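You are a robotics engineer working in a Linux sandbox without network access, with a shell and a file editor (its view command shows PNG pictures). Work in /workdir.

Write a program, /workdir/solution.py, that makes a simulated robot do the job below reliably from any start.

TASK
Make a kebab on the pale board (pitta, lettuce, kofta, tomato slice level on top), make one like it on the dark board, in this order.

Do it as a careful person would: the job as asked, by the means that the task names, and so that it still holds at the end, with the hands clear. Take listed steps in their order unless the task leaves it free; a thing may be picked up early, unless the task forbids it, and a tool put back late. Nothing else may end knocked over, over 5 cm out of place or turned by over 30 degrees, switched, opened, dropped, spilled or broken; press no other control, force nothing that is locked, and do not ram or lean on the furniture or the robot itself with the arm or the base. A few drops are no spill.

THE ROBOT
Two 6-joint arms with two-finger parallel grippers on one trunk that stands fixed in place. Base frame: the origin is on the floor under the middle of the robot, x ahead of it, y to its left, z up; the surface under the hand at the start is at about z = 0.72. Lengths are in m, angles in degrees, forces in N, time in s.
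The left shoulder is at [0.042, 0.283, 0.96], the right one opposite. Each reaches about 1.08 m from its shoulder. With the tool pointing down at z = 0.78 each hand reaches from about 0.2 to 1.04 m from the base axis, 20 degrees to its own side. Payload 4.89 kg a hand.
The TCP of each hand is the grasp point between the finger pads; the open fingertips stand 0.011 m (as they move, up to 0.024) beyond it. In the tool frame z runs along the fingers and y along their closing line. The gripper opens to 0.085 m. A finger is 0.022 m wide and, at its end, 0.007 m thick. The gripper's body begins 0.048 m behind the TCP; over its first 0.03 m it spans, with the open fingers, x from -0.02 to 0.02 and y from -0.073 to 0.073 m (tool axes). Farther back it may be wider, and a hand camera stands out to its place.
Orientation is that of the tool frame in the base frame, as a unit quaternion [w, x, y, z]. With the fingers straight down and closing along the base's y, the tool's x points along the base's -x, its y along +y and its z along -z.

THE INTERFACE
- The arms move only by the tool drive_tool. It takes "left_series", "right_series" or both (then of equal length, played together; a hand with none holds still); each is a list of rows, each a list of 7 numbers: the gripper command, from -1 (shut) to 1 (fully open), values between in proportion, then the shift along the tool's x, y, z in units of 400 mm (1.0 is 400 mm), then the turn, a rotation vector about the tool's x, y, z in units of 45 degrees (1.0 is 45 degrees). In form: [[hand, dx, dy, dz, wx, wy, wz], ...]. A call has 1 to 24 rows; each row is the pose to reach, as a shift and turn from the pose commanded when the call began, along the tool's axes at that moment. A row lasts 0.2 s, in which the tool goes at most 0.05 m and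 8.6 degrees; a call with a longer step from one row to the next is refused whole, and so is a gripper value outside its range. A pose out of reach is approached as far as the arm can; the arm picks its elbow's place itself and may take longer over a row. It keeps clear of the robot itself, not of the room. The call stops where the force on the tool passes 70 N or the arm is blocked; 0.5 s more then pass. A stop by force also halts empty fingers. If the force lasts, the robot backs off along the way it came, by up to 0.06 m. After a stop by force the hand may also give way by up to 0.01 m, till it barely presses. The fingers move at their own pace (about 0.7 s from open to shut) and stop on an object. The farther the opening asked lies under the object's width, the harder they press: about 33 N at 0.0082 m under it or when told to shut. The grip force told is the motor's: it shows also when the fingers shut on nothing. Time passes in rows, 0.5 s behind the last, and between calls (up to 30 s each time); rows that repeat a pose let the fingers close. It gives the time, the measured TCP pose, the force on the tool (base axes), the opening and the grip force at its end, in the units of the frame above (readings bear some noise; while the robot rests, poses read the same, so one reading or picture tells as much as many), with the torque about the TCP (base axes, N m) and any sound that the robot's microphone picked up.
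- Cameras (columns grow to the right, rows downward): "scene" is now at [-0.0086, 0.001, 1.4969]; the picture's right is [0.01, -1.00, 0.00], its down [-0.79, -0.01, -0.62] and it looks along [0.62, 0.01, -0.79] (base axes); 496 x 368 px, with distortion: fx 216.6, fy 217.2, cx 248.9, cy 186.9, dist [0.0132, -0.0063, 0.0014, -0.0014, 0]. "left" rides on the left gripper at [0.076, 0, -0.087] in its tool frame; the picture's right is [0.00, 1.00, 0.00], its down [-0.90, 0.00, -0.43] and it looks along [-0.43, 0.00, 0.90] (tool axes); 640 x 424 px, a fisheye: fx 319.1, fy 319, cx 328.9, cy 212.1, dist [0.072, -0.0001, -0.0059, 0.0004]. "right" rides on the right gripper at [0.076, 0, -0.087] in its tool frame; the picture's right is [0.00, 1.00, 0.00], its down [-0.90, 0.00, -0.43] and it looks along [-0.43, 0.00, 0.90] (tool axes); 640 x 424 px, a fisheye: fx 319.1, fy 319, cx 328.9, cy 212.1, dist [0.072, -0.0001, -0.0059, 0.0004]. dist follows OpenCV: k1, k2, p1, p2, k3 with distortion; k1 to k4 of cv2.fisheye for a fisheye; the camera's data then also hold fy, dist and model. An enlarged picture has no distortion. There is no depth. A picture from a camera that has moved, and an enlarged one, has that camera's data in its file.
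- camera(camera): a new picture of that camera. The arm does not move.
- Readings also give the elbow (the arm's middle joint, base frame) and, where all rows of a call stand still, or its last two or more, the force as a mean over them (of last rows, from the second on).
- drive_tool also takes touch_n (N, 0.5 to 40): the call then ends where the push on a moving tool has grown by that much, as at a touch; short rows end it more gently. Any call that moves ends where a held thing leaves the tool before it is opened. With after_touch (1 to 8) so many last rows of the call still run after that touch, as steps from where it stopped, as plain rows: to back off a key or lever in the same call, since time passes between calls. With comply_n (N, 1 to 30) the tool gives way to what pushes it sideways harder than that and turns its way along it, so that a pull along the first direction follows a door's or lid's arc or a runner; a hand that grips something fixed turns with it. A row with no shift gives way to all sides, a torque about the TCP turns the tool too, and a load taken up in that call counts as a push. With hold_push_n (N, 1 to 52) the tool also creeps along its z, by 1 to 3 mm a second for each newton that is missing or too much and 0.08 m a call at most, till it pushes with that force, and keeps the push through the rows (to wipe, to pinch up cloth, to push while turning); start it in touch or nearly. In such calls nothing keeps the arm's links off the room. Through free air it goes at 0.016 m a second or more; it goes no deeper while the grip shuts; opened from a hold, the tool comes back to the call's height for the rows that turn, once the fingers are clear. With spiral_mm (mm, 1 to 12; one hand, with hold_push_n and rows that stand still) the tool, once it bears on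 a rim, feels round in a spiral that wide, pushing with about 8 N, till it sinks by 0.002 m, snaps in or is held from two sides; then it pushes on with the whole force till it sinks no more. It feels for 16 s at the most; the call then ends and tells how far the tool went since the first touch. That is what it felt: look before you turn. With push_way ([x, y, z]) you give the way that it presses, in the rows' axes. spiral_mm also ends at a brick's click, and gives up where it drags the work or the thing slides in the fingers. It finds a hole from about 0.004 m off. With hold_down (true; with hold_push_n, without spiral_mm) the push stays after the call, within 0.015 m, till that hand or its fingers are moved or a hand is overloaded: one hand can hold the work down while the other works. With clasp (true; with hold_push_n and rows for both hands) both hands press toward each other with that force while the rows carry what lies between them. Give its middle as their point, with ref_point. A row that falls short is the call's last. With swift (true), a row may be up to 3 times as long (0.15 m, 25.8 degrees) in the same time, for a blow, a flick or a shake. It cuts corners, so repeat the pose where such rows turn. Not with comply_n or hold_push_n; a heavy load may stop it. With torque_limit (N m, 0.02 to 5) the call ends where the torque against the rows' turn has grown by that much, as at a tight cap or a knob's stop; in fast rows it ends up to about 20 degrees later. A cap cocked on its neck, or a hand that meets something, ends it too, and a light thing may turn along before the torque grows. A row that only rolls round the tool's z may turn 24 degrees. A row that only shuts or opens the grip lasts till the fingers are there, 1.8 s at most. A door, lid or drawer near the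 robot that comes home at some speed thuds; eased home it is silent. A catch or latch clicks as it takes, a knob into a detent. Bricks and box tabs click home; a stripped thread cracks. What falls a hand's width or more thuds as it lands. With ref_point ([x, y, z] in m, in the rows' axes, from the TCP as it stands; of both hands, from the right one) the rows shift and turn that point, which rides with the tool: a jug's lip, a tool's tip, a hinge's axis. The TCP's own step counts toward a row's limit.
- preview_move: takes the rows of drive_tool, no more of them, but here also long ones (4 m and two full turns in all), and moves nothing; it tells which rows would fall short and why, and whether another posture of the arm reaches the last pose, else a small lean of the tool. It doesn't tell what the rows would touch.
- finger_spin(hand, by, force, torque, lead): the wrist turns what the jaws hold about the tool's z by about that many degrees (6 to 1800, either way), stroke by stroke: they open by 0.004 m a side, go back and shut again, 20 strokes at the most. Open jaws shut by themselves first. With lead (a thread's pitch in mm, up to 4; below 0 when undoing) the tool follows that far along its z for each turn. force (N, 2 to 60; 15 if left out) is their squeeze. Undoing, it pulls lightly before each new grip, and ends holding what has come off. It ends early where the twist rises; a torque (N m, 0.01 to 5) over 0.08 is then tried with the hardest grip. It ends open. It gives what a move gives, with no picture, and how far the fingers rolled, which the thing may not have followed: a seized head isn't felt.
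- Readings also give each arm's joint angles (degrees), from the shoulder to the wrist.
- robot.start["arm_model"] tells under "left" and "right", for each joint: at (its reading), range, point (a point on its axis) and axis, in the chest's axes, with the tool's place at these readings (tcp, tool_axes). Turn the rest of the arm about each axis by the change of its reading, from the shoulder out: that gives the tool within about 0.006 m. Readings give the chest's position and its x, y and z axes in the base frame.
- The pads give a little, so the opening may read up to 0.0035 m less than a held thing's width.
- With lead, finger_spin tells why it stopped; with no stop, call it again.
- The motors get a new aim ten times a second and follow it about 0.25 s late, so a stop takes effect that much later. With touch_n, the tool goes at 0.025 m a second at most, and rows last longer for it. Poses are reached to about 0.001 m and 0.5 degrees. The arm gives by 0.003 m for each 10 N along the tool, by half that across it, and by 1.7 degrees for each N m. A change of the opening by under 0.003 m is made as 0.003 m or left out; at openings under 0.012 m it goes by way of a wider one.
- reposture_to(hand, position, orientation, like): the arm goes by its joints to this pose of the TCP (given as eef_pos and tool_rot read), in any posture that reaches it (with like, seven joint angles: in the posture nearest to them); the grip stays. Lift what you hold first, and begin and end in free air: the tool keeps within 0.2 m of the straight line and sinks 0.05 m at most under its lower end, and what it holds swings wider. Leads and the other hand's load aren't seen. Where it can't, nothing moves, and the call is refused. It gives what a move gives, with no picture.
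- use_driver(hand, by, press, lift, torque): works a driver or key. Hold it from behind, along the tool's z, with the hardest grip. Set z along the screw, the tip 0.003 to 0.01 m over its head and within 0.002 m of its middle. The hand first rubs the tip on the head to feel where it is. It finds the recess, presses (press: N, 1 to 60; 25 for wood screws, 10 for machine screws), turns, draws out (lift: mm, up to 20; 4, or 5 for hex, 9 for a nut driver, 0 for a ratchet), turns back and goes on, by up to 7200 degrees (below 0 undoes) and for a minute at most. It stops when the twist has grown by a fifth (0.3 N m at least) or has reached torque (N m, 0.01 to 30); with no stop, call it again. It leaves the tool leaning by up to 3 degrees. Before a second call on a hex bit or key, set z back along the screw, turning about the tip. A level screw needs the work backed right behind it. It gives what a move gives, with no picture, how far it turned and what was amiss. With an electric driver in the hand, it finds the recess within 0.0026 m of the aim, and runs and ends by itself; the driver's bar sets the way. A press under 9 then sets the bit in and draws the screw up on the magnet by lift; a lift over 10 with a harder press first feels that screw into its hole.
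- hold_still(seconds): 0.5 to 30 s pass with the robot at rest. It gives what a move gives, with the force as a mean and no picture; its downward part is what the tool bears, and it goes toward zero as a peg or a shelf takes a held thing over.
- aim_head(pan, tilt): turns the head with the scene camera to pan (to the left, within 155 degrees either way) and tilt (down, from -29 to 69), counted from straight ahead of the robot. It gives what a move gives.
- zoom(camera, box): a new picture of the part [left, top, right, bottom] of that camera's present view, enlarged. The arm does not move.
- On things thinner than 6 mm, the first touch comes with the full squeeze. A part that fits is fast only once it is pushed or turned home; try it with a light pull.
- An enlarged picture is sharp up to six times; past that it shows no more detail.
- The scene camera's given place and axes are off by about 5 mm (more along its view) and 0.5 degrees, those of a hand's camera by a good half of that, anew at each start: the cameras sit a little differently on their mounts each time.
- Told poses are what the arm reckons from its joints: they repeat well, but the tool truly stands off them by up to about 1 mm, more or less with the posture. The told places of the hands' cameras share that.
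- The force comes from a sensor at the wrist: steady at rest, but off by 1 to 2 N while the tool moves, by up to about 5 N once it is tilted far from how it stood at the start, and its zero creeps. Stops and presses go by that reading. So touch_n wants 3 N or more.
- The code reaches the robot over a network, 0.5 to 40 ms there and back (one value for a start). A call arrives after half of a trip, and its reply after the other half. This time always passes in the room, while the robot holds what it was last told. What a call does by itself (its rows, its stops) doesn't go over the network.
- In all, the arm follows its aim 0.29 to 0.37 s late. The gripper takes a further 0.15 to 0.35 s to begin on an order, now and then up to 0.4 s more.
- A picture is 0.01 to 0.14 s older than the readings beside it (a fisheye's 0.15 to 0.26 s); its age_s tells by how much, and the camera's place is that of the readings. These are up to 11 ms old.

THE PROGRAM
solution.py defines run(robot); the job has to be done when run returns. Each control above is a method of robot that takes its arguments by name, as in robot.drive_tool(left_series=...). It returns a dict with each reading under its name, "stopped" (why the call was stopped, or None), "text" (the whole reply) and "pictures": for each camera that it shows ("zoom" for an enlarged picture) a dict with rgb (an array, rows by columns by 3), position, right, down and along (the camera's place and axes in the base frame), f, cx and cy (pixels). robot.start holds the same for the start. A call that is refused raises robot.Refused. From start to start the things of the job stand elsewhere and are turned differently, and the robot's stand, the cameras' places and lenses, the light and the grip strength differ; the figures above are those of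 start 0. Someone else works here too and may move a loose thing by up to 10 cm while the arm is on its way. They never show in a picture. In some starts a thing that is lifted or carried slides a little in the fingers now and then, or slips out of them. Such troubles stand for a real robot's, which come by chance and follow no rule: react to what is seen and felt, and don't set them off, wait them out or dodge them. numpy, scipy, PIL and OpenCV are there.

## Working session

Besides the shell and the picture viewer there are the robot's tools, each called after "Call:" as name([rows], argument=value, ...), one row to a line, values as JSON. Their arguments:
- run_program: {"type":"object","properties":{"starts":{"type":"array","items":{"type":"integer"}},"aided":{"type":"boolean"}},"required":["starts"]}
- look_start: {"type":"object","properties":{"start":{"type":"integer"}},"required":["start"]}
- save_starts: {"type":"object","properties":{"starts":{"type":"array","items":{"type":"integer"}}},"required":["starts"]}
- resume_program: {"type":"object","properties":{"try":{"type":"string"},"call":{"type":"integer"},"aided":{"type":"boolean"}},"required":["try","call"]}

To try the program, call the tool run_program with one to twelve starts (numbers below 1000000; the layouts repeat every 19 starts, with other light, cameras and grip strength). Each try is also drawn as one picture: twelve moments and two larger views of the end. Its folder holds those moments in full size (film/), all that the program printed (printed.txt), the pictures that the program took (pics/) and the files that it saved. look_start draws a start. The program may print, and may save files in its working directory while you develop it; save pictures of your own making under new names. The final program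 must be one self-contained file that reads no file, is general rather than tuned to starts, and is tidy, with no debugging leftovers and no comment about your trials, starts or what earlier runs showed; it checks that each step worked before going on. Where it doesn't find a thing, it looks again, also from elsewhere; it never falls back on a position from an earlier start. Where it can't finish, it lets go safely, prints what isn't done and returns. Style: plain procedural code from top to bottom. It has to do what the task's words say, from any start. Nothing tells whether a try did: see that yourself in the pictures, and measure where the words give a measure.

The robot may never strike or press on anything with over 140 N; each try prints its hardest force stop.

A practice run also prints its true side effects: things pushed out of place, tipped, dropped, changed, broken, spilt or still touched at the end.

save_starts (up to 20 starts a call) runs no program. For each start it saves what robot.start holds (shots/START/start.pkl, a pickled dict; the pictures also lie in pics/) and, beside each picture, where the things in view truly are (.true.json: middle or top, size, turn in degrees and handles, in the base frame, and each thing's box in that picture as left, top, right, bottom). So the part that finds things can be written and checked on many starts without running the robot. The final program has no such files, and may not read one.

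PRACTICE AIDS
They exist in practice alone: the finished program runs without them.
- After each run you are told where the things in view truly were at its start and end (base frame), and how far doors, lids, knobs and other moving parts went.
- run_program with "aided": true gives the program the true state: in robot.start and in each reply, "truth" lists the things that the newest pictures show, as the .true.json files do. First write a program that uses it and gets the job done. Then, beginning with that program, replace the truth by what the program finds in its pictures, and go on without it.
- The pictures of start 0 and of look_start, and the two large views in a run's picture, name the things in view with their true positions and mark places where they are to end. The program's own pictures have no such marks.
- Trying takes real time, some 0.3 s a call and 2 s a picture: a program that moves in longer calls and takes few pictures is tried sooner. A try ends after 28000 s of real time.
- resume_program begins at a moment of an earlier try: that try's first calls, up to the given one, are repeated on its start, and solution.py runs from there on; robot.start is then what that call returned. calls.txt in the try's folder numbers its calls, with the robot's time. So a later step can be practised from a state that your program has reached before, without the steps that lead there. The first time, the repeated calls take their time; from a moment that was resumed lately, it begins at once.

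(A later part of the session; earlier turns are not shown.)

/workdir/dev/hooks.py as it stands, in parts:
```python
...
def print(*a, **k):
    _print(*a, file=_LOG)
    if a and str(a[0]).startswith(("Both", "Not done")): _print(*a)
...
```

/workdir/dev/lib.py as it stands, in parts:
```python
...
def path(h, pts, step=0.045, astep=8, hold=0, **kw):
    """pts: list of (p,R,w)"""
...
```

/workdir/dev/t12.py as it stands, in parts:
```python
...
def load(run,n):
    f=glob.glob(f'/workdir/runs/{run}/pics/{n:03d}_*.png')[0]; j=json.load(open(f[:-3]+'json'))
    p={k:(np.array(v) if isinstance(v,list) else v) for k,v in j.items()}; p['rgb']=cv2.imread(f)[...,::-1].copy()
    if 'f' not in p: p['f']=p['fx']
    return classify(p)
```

View /tmp/b.png

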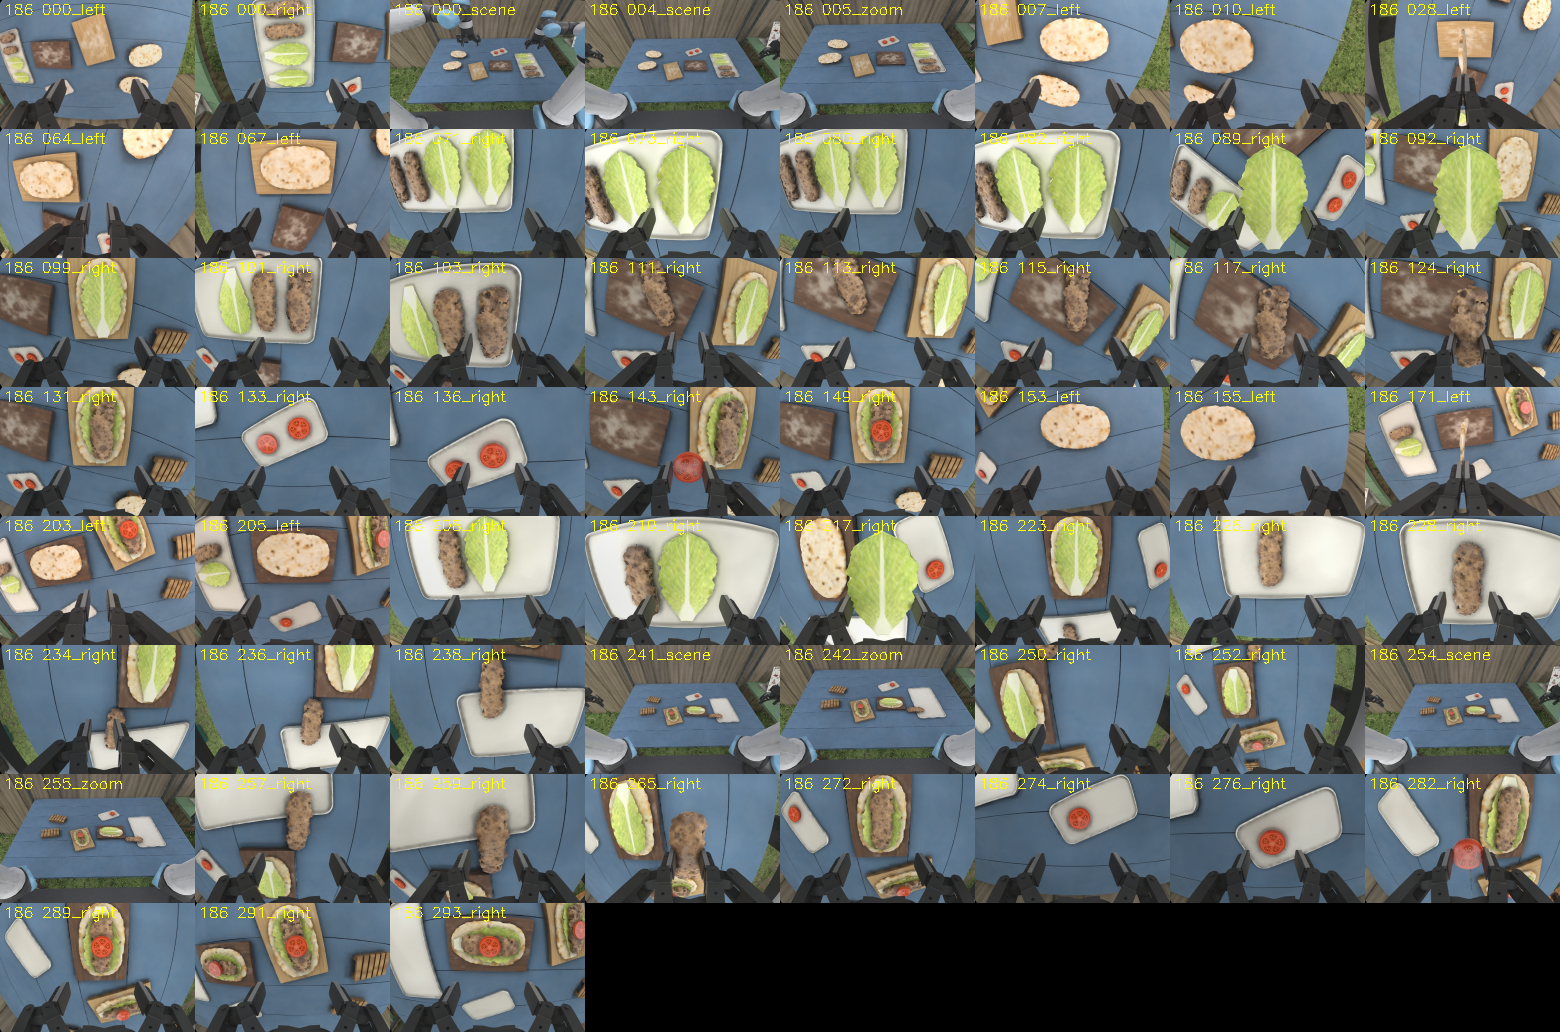

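View /tmp/c.png

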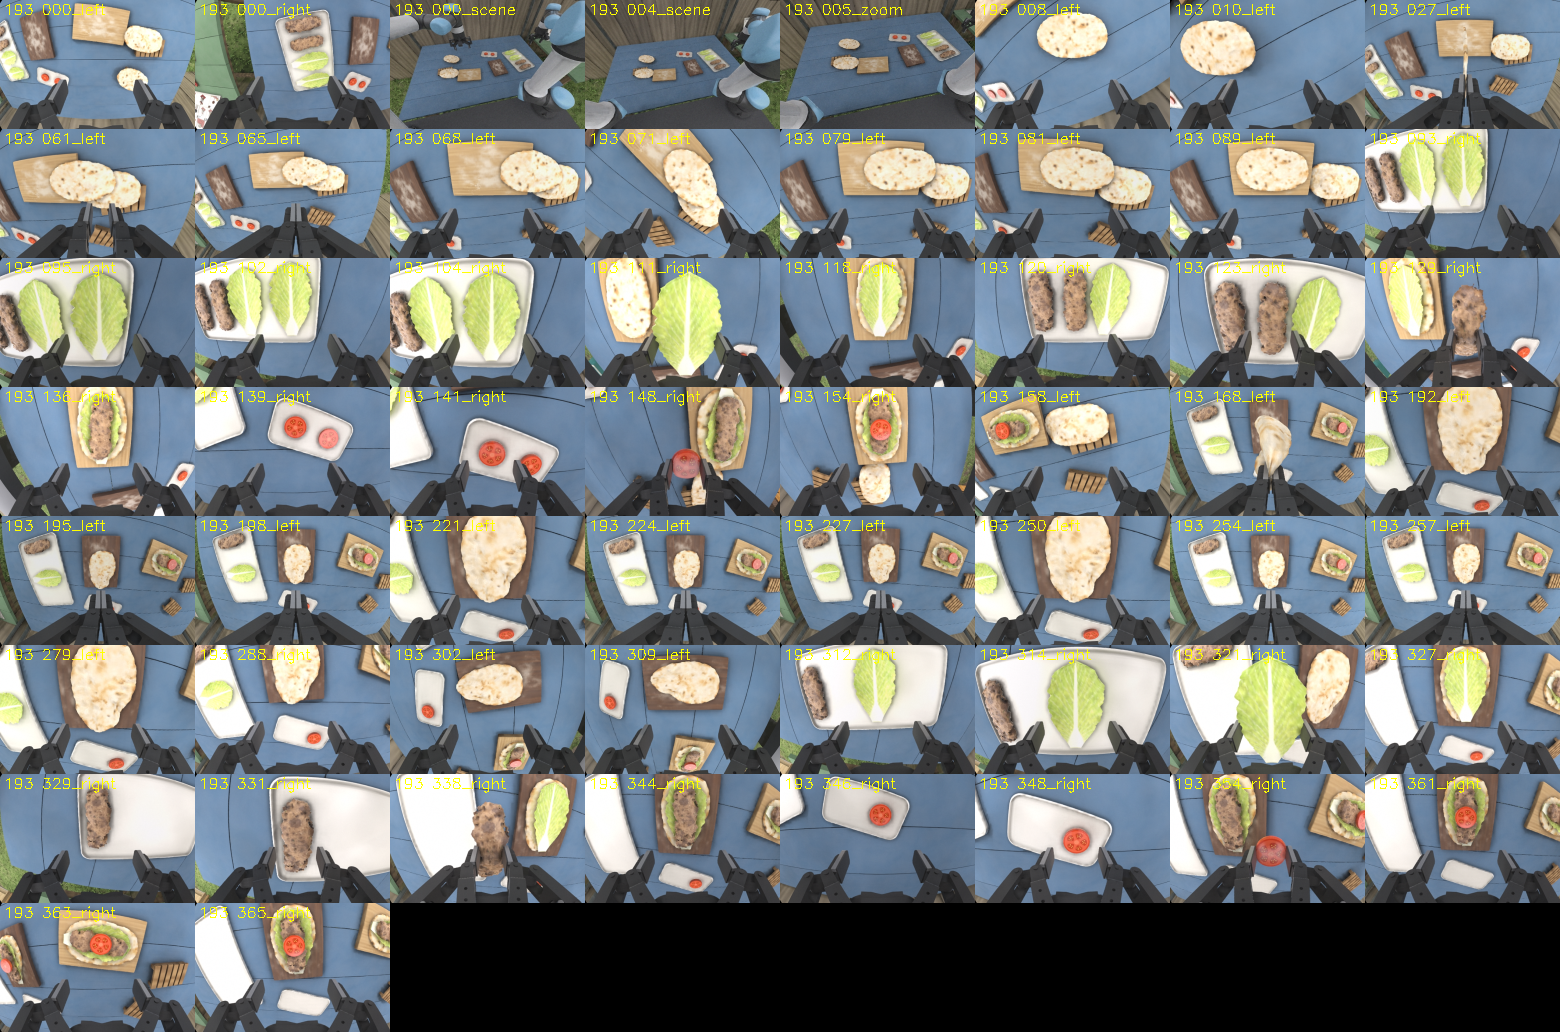

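View /tmp/d.png

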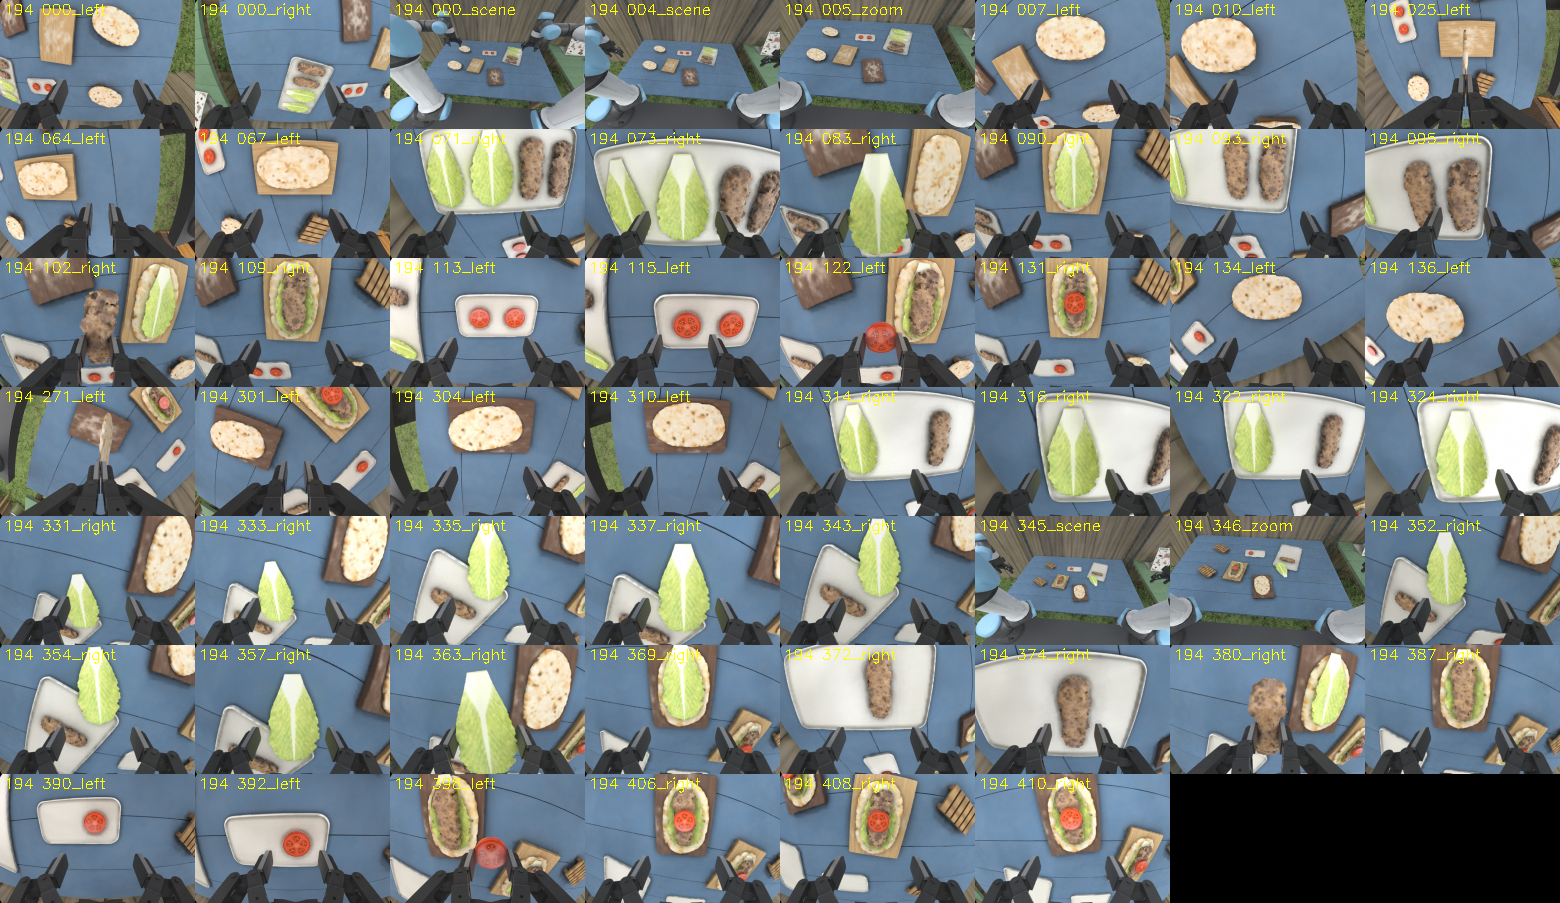

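View /tmp/e.png

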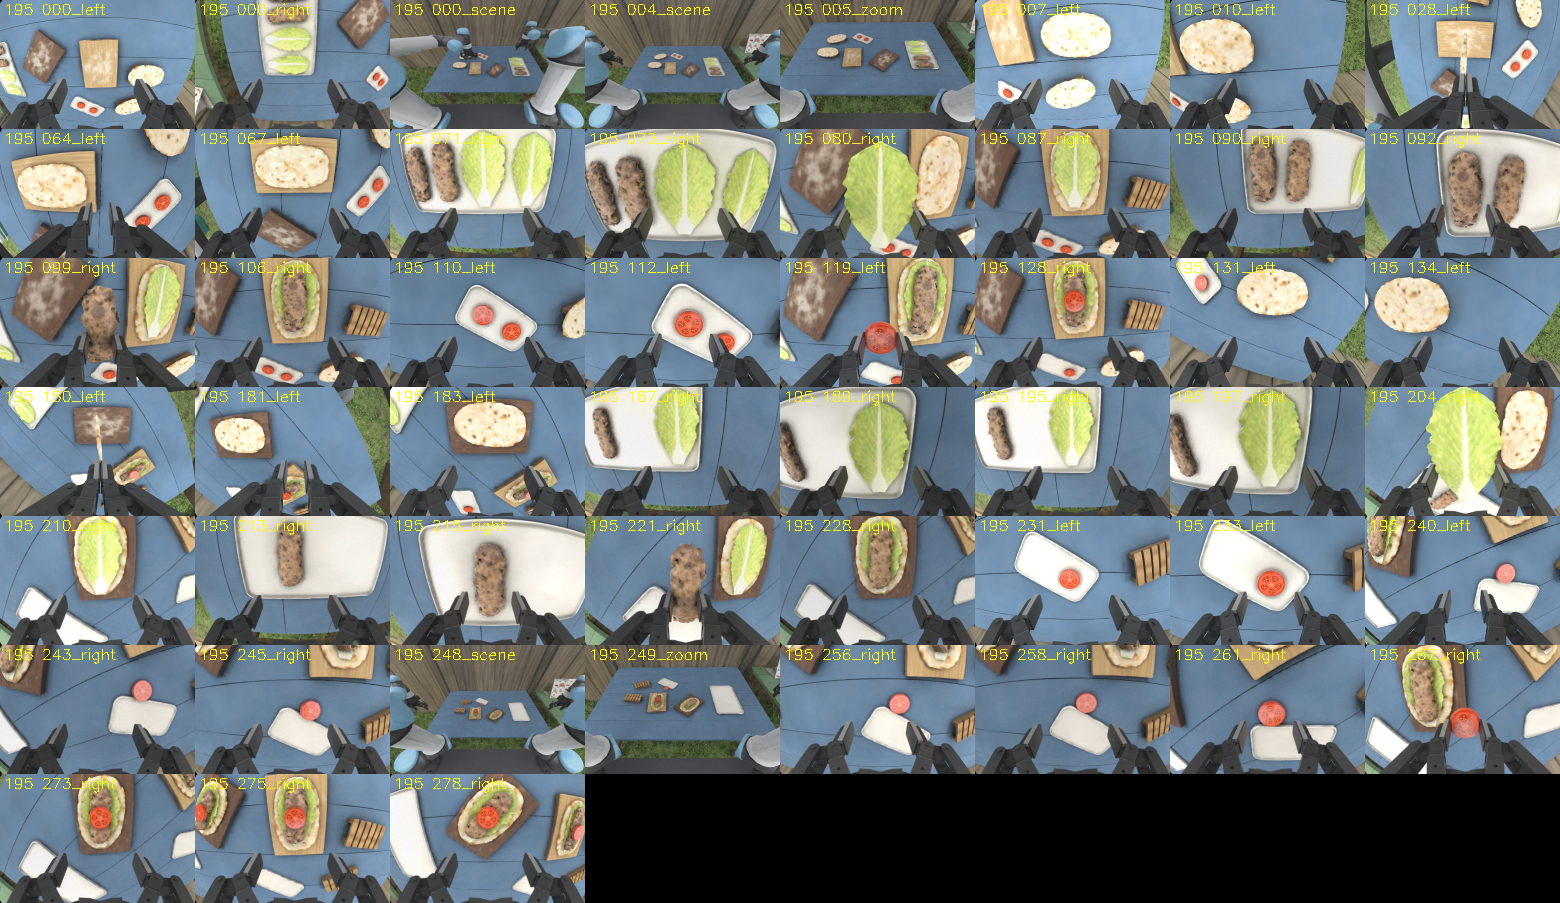

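View /tmp/f.png

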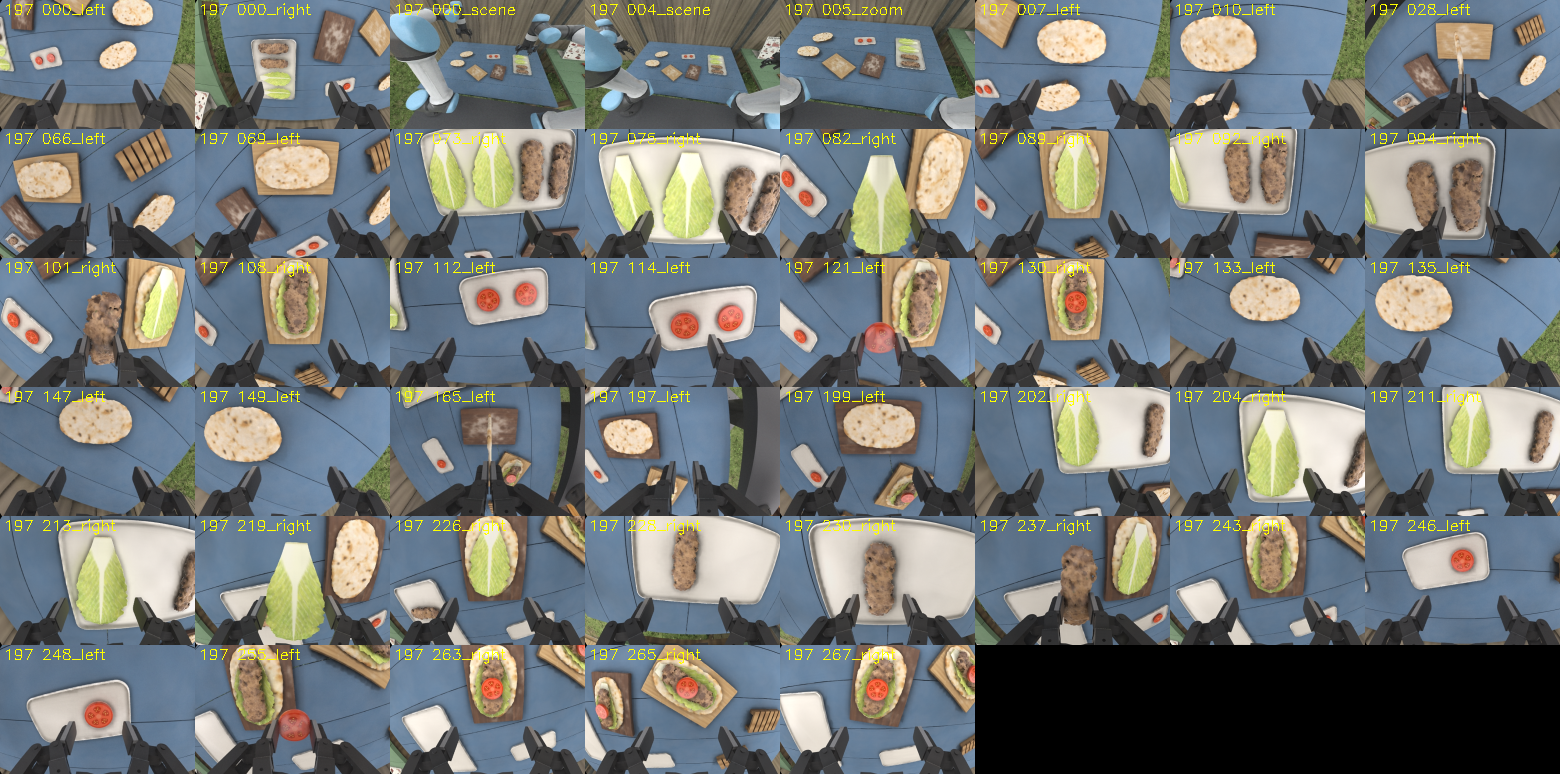

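View /tmp/g.png

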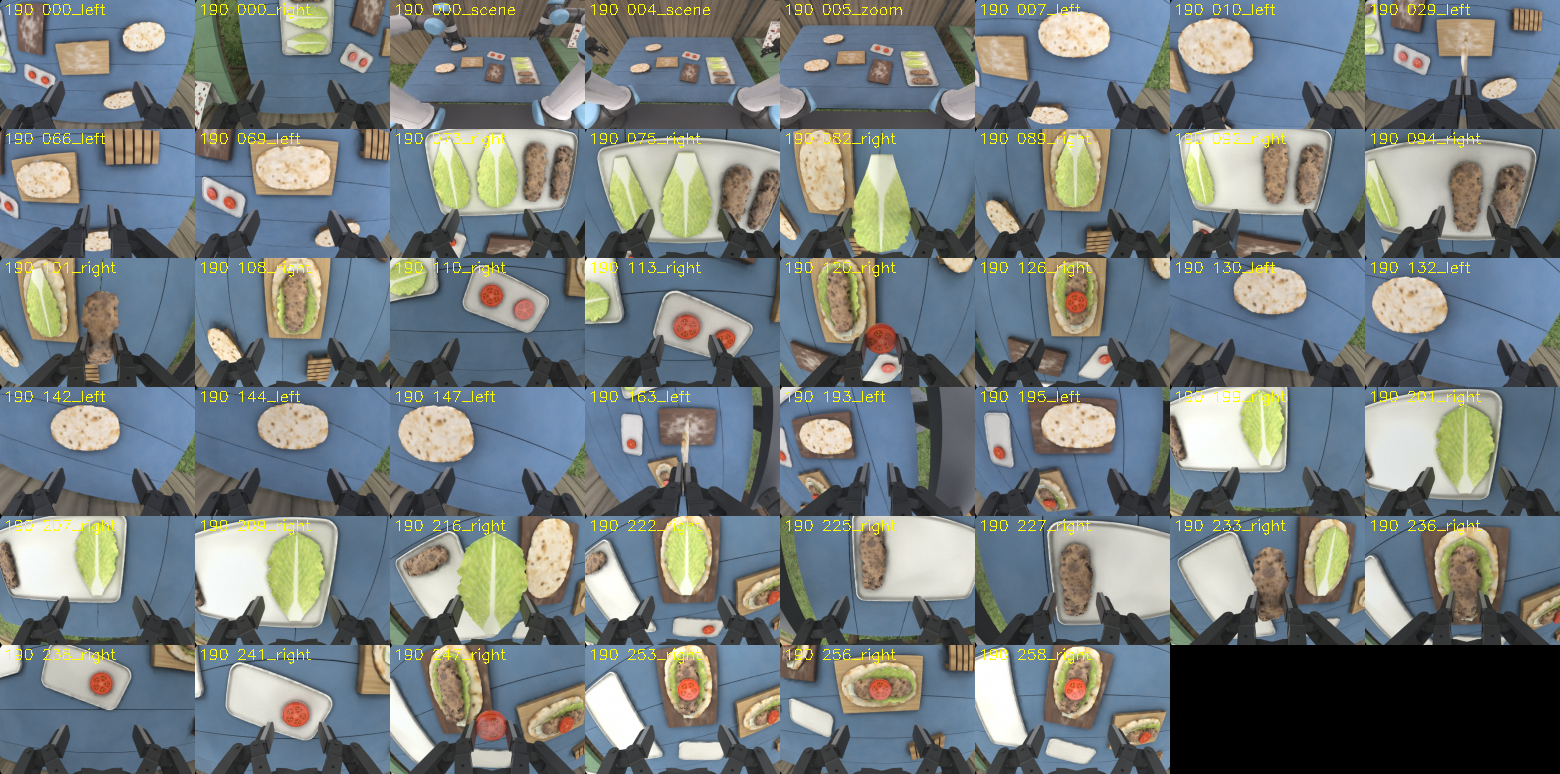

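```bash
cd /workdir; ls runs/126_start190; head -3 runs/126_start190/calls.txt | cut -c1-300; echo; grep -iE "left the|leaves|slip|thud|no longer|stopped|blocked" runs/126_*/calls.txt | cut -c1-260 | grep -viE "touch" | head -40; echo; sed -n 196,208p runs/126_start190/calls.txt | cut -c1-260
```

```text
calls.txt
film
film.png
pics
printed.txt
solution.py
1 3.4 s drive_tool
2 5.6 s drive_tool
3 5.6 s camera


196 313.3 s drive_tool
197 316.3 s drive_tool
198 316.4 s camera
199 318.0 s drive_tool
200 318.6 s drive_tool
201 318.6 s camera
202 321.2 s drive_tool
203 321.2 s camera
204 322.9 s drive_tool
205 322.9 s camera
206 323.9 s drive_tool
207 326.4 s drive_tool
208 327.3 s drive_tool
```

```bash
cd /workdir/dev; python - <<'E'
import glob, os
for d in sorted(glob.glob('../runs/126_*')):
    fs=sorted(os.path.basename(f)[:-4] for f in glob.glob(d+'/pics/*.png'))
    print(d[-3:], ' '.join(f[:3]+f[4] for f in fs))
E
grep -nE "open\(|print\(|truth|pickle|#.*(start [0-9]|trial|run [0-9])" ../solution.py | head -20; wc -l ../solution.py
```

```text
186 000l 000r 000s 004s 005z 007l 010l 028l 064l 067l 071r 073r 080r 082r 089r 092r 099r 101r 103r 111r 113r 115r 117r 124r 131r 133r 136r 143r 149r 153l 155l 171l 203l 205l 208r 210r 217r 223r 226r 228r 234r 236r 238r 241s 242z 250r 252r 254s 255z 257r 259r 265r 272r 274r 276r 282r 289r 291r 293r
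187 000l 000r 000s 004s 005z 007l 010l 026l 063l 066l 070r 072r 079r 086r 089r 091r 098r 105r 109l 111l 118l 127r 130l 132l 147l 179l 181l 184r 186r 193r 195r 202r 208r 210r 212r 219r 225r 227r 230r 236r 243r 245r 247r
188 000l 000r 000s 004s 005z 007l 010l 028l 063l 066l 070r 072r 079r 081r 088r 095r 098r 100r 107r 114r 116r 119r 125r 132r 136l 138l 156l 187l 189l 192r 194r 201r 208r 210r 212r 219r 225r 227r 229r 236r 242r 244r 247r
189 000l 000r 000s 004s 005z 007l 010l 026l 061l 063l 067r 069r 077r 079r 086r 093r 096r 098r 105r 112r 114r 116r 123r 130r 134l 136l 151l 182l 184l 188r 190r 197r 203r 205r 207r 214r 220r 223r 225r 231r 238r 240r 242r
190 000l 000r 000s 004s 005z 007l 010l 029l 066l 069l 073r 075r 082r 089r 092r 094r 101r 108r 110r 113r 120r 126r 130l 132l 142l 144l 147l 163l 193l 195l 199r 201r 207r 209r 216r 222r 225r 227r 233r 236r 238r 241r 247r 253r 256r 258r
191 000l 000r 000s 004s 005z 007l 010l 029l 069l 073l 077r 079r 086r 088r 096r 103r 105r 107r 114r 121r 125l 127l 134l 143r 146l 148l 165l 196l 198l 202r 204r 210r 217r 219r 221r 228r 234r 238l 240l 246l 254r 256r 258r
192 000l 000r 000s 004s 005z 007l 010l 025l 062l 065l 069r 071r 081r 088r 091r 093r 100r 107r 110r 112r 119r 125r 129l 131l 152l 183l 186l 189r 191r 198r 200r 206r 213r 215r 217r 224r 230r 234l 236l 242l 250r 252r 254r
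193 000l 000r 000s 004s 005z 008l 010l 027l 061l 065l 068l 071l 079l 081l 089l 093r 095r 102r 104r 111r 118r 120r 123r 129r 136r 139r 141r 148r 154r 158l 168l 192l 195l 198l 221l 224l 227l 250l 254l 257l 279l 288r 302l 309l 312r 314r 321r 327r 329r 331r 338r 344r 346r 348r 354r 361r 363r 365r
194 000l 000r 000s 004s 005z 007l 010l 025l 064l 067l 071r 073r 083r 090r 093r 095r 102r 109r 113l 115l 122l 131r 134l 136l 271l 301l 304l 310l 314r 316r 322r 324r 331r 333r 335r 337r 343r 345s 346z 352r 354r 357r 363r 369r 372r 374r 380r 387r 390l 392l 398l 406r 408r 410r
195 000l 000r 000s 004s 005z 007l 010l 028l 064l 067l 071r 073r 080r 087r 090r 092r 099r 106r 110l 112l 119l 128r 131l 134l 150l 181l 183l 187r 189r 195r 197r 204r 210r 213r 215r 221r 228r 231l 233l 240l 243r 245r 248s 249z 256r 258r 261r 267r 273r 275r 278r
196 000l 000r 000s 004s 005z 007l 009l 028l 066l 069l 073r 075r 083r 090r 092r 094r 102r 109r 111r 113r 120r 127r 131l 133l 150l 182l 184l 187r 189r 196r 198r 205r 211r 213r 215r 222r 228r 232l 234l 240l 248r 250r 252r
197 000l 000r 000s 004s 005z 007l 010l 028l 066l 069l 073r 075r 082r 089r 092r 094r 101r 108r 112l 114l 121l 130r 133l 135l 147l 149l 165l 197l 199l 202r 204r 211r 213r 219r 226r 228r 230r 237r 243r 246l 248l 255l 263r 265r 267r
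1213:    print("Both kebabs are made." if undone is None else f"Not done: {undone}.")
1213 ../solution.py
```

```bash
cd /workdir; python - <<'E'
import cv2, numpy as np, json
p='runs/126_start190/pics/'
a=[cv2.imread(p+n+'.png') for n in ('233_right','236_right')]
cv2.imwrite('/tmp/h.png',np.hstack(a))
for n in ('233_right','236_right','108_right'):
    j=json.load(open(p+n+'.json')); print(n,j.get('position'))
E
grep -n "def place\|def lay\|def put\|def carry\|def set_down" solution.py
```

```text
233_right [0.3975, -0.1652, 0.9295]
236_right [0.3983, -0.0367, 0.892]
108_right [0.6251, 0.1251, 0.9471]
149:def place_of(pose):
594:def put_down(cell, hand):
946:def lay_pitta(cell, hand, grip, stack):
1086:def lay_filling(cell, hand, thing, grip, stack):
```

View /tmp/h.png

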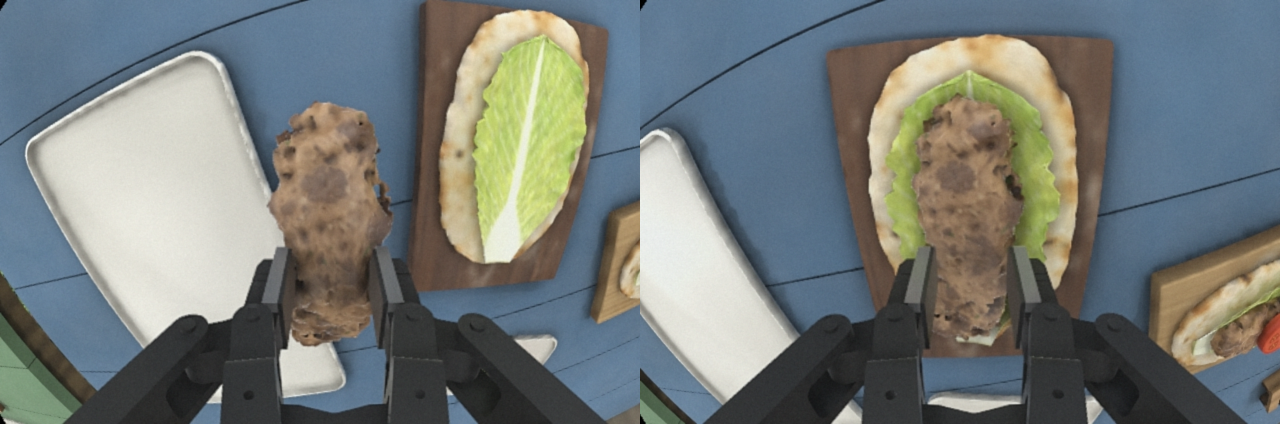

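```bash
cd /workdir; sed -n 1086,1175p solution.py; cmp solution.py runs/126_start190/solution.py && echo same
```

```text
def lay_filling(cell, hand, thing, grip, stack):
    """Carries the gripped filling to a stack, sets it on the middle of the top layer and lets go."""
    start = cell["pose"][hand]
    view = approach_stack(cell, hand, thing, stack)
    if view is None:
        return False
    beside, below = cell["pose"][hand], stack[-1]
    held = carried(thing, place_of(start), place_of(beside))
    held = slid(view, held) or held
    turn = wrap(below["yaw"] - (beside[3] if held["kind"] == "tomato" else held["yaw"]), 180)
    goal = carried(place_of(beside), held, {"xy": below["xy"], "z": top_of(below) + 0.001, "yaw": held["yaw"] + turn})
    down = upright(goal["xy"], goal["z"], goal["yaw"], start[5])
    if not travel(cell, hand, raised(down, 0.022)) or not holds(cell, hand):
        return False
    drive(cell, hand, [down], step=0.004, touch_n=3)
    set_opening(cell, hand, min(grip["width"] + 0.011, FULL_OPENING))
    drive(cell, hand, [raised(cell["pose"][hand], 0.03)], step=0.015)
    return True


def slid(view, held):
    """A held filling as it now lies, if it is clearly seen to have slid in the fingers; else None."""
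    seen = locate(view, held["kind"], held["z"], held["xy"], 0.03)
    if seen is None or seen["fit"] < 0.45:
        return None
    turned = held["kind"] != "tomato" and abs(wrap(seen["yaw"] - held["yaw"], 180)) > 6
    return seen if turned or distance(seen["xy"], held["xy"]) > 0.007 else None


def move_filling(cell, hand, thing, stack, tried):
    """Tries to bring a filling onto a stack. Gives where it should be now.

    If it lies cramped, and has strayed or resists, every other try drags it into the clear instead.
    Such a drag also lays a tipped one flat.
    """
    if "tipped" in thing:
        return drag_clear(cell, hand, thing)
    grip = choose_grip(thing, tried)
    tried.append(grip["pads"])
    on_a_layer = thing["z"] > top_of(stack[0])
    if len(tried) % 2 == 0 and (strayed(thing) or len(tried) > 2) and not on_a_layer and cramped(thing):
        return drag_clear(cell, hand, thing)
    gripped = pick_filling(cell, hand, thing, grip, 0.003 + 0.001 * min(len(tried), 8))
    if gripped is None:
        return thing
    vacant = cell["vacant"].setdefault(thing["kind"], cell["pose"][hand])
    if lay_filling(cell, hand, gripped, grip, stack):
        return dict(thing, xy=stack[-1]["xy"], yaw=stack[-1]["yaw"], z=top_of(stack[-1]))
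    if holds(cell, hand):
        travel(cell, hand, opened(raised(vacant, 0.02), cell["pose"][hand][5]))
        put_down(cell, hand)
    return dict(thing, xy=cell["pose"][hand][:2], yaw=cell["pose"][hand][3])


# ---------------------------------------------------------------- the job

def lies_right(thing, below, slack):
    """Whether a layer lies flat on the middle of the one below, and along it."""
    centred = np.all(np.abs(offset_from(below, thing["xy"])) <= slack * np.array(TOLERANCE[thing["kind"]]))
    aligned = thing["kind"] == "tomato" or abs(wrap(thing["yaw"] - below["yaw"], 180)) < 20 * slack
    return centred and aligned and "rim" not in thing


def add_layer(cell, stack):
    """Puts the next ingredient on a stack, until it is seen to lie right there. False if that cannot be done.

    If the layer below is in doubt, the ingredient goes back into the stock.
    """
    kind = next_layer(stack)
    stock = cell["stock"][kind]
    thing, tried = stock.pop(0) if stock else None, []
    for attempt in range(ATTEMPTS + 1):
        thing = thing or search(cell, kind) or (stock.pop(0) if stock else None)
        if thing is None:
            return False
        hand = choose_hand(cell, thing, stack[-1])
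        thing = inspect(cell, hand, thing)
        if thing and lies_right(thing, stack[-1], np.clip(0.8 + attempt / 12, 1, 1.6)):
            stack.append(thing)
            return True
        if thing and attempt < ATTEMPTS:
            thing = (move_pitta if kind == "pitta" else move_filling)(cell, hand, thing, stack, tried)
        if next_layer(stack) != kind:
            stock.insert(0, thing)
            return True
    return False


def build_up(cell, stack):
    """Adds layers to a stack until it is a kebab. False if that cannot be done."""
same
```

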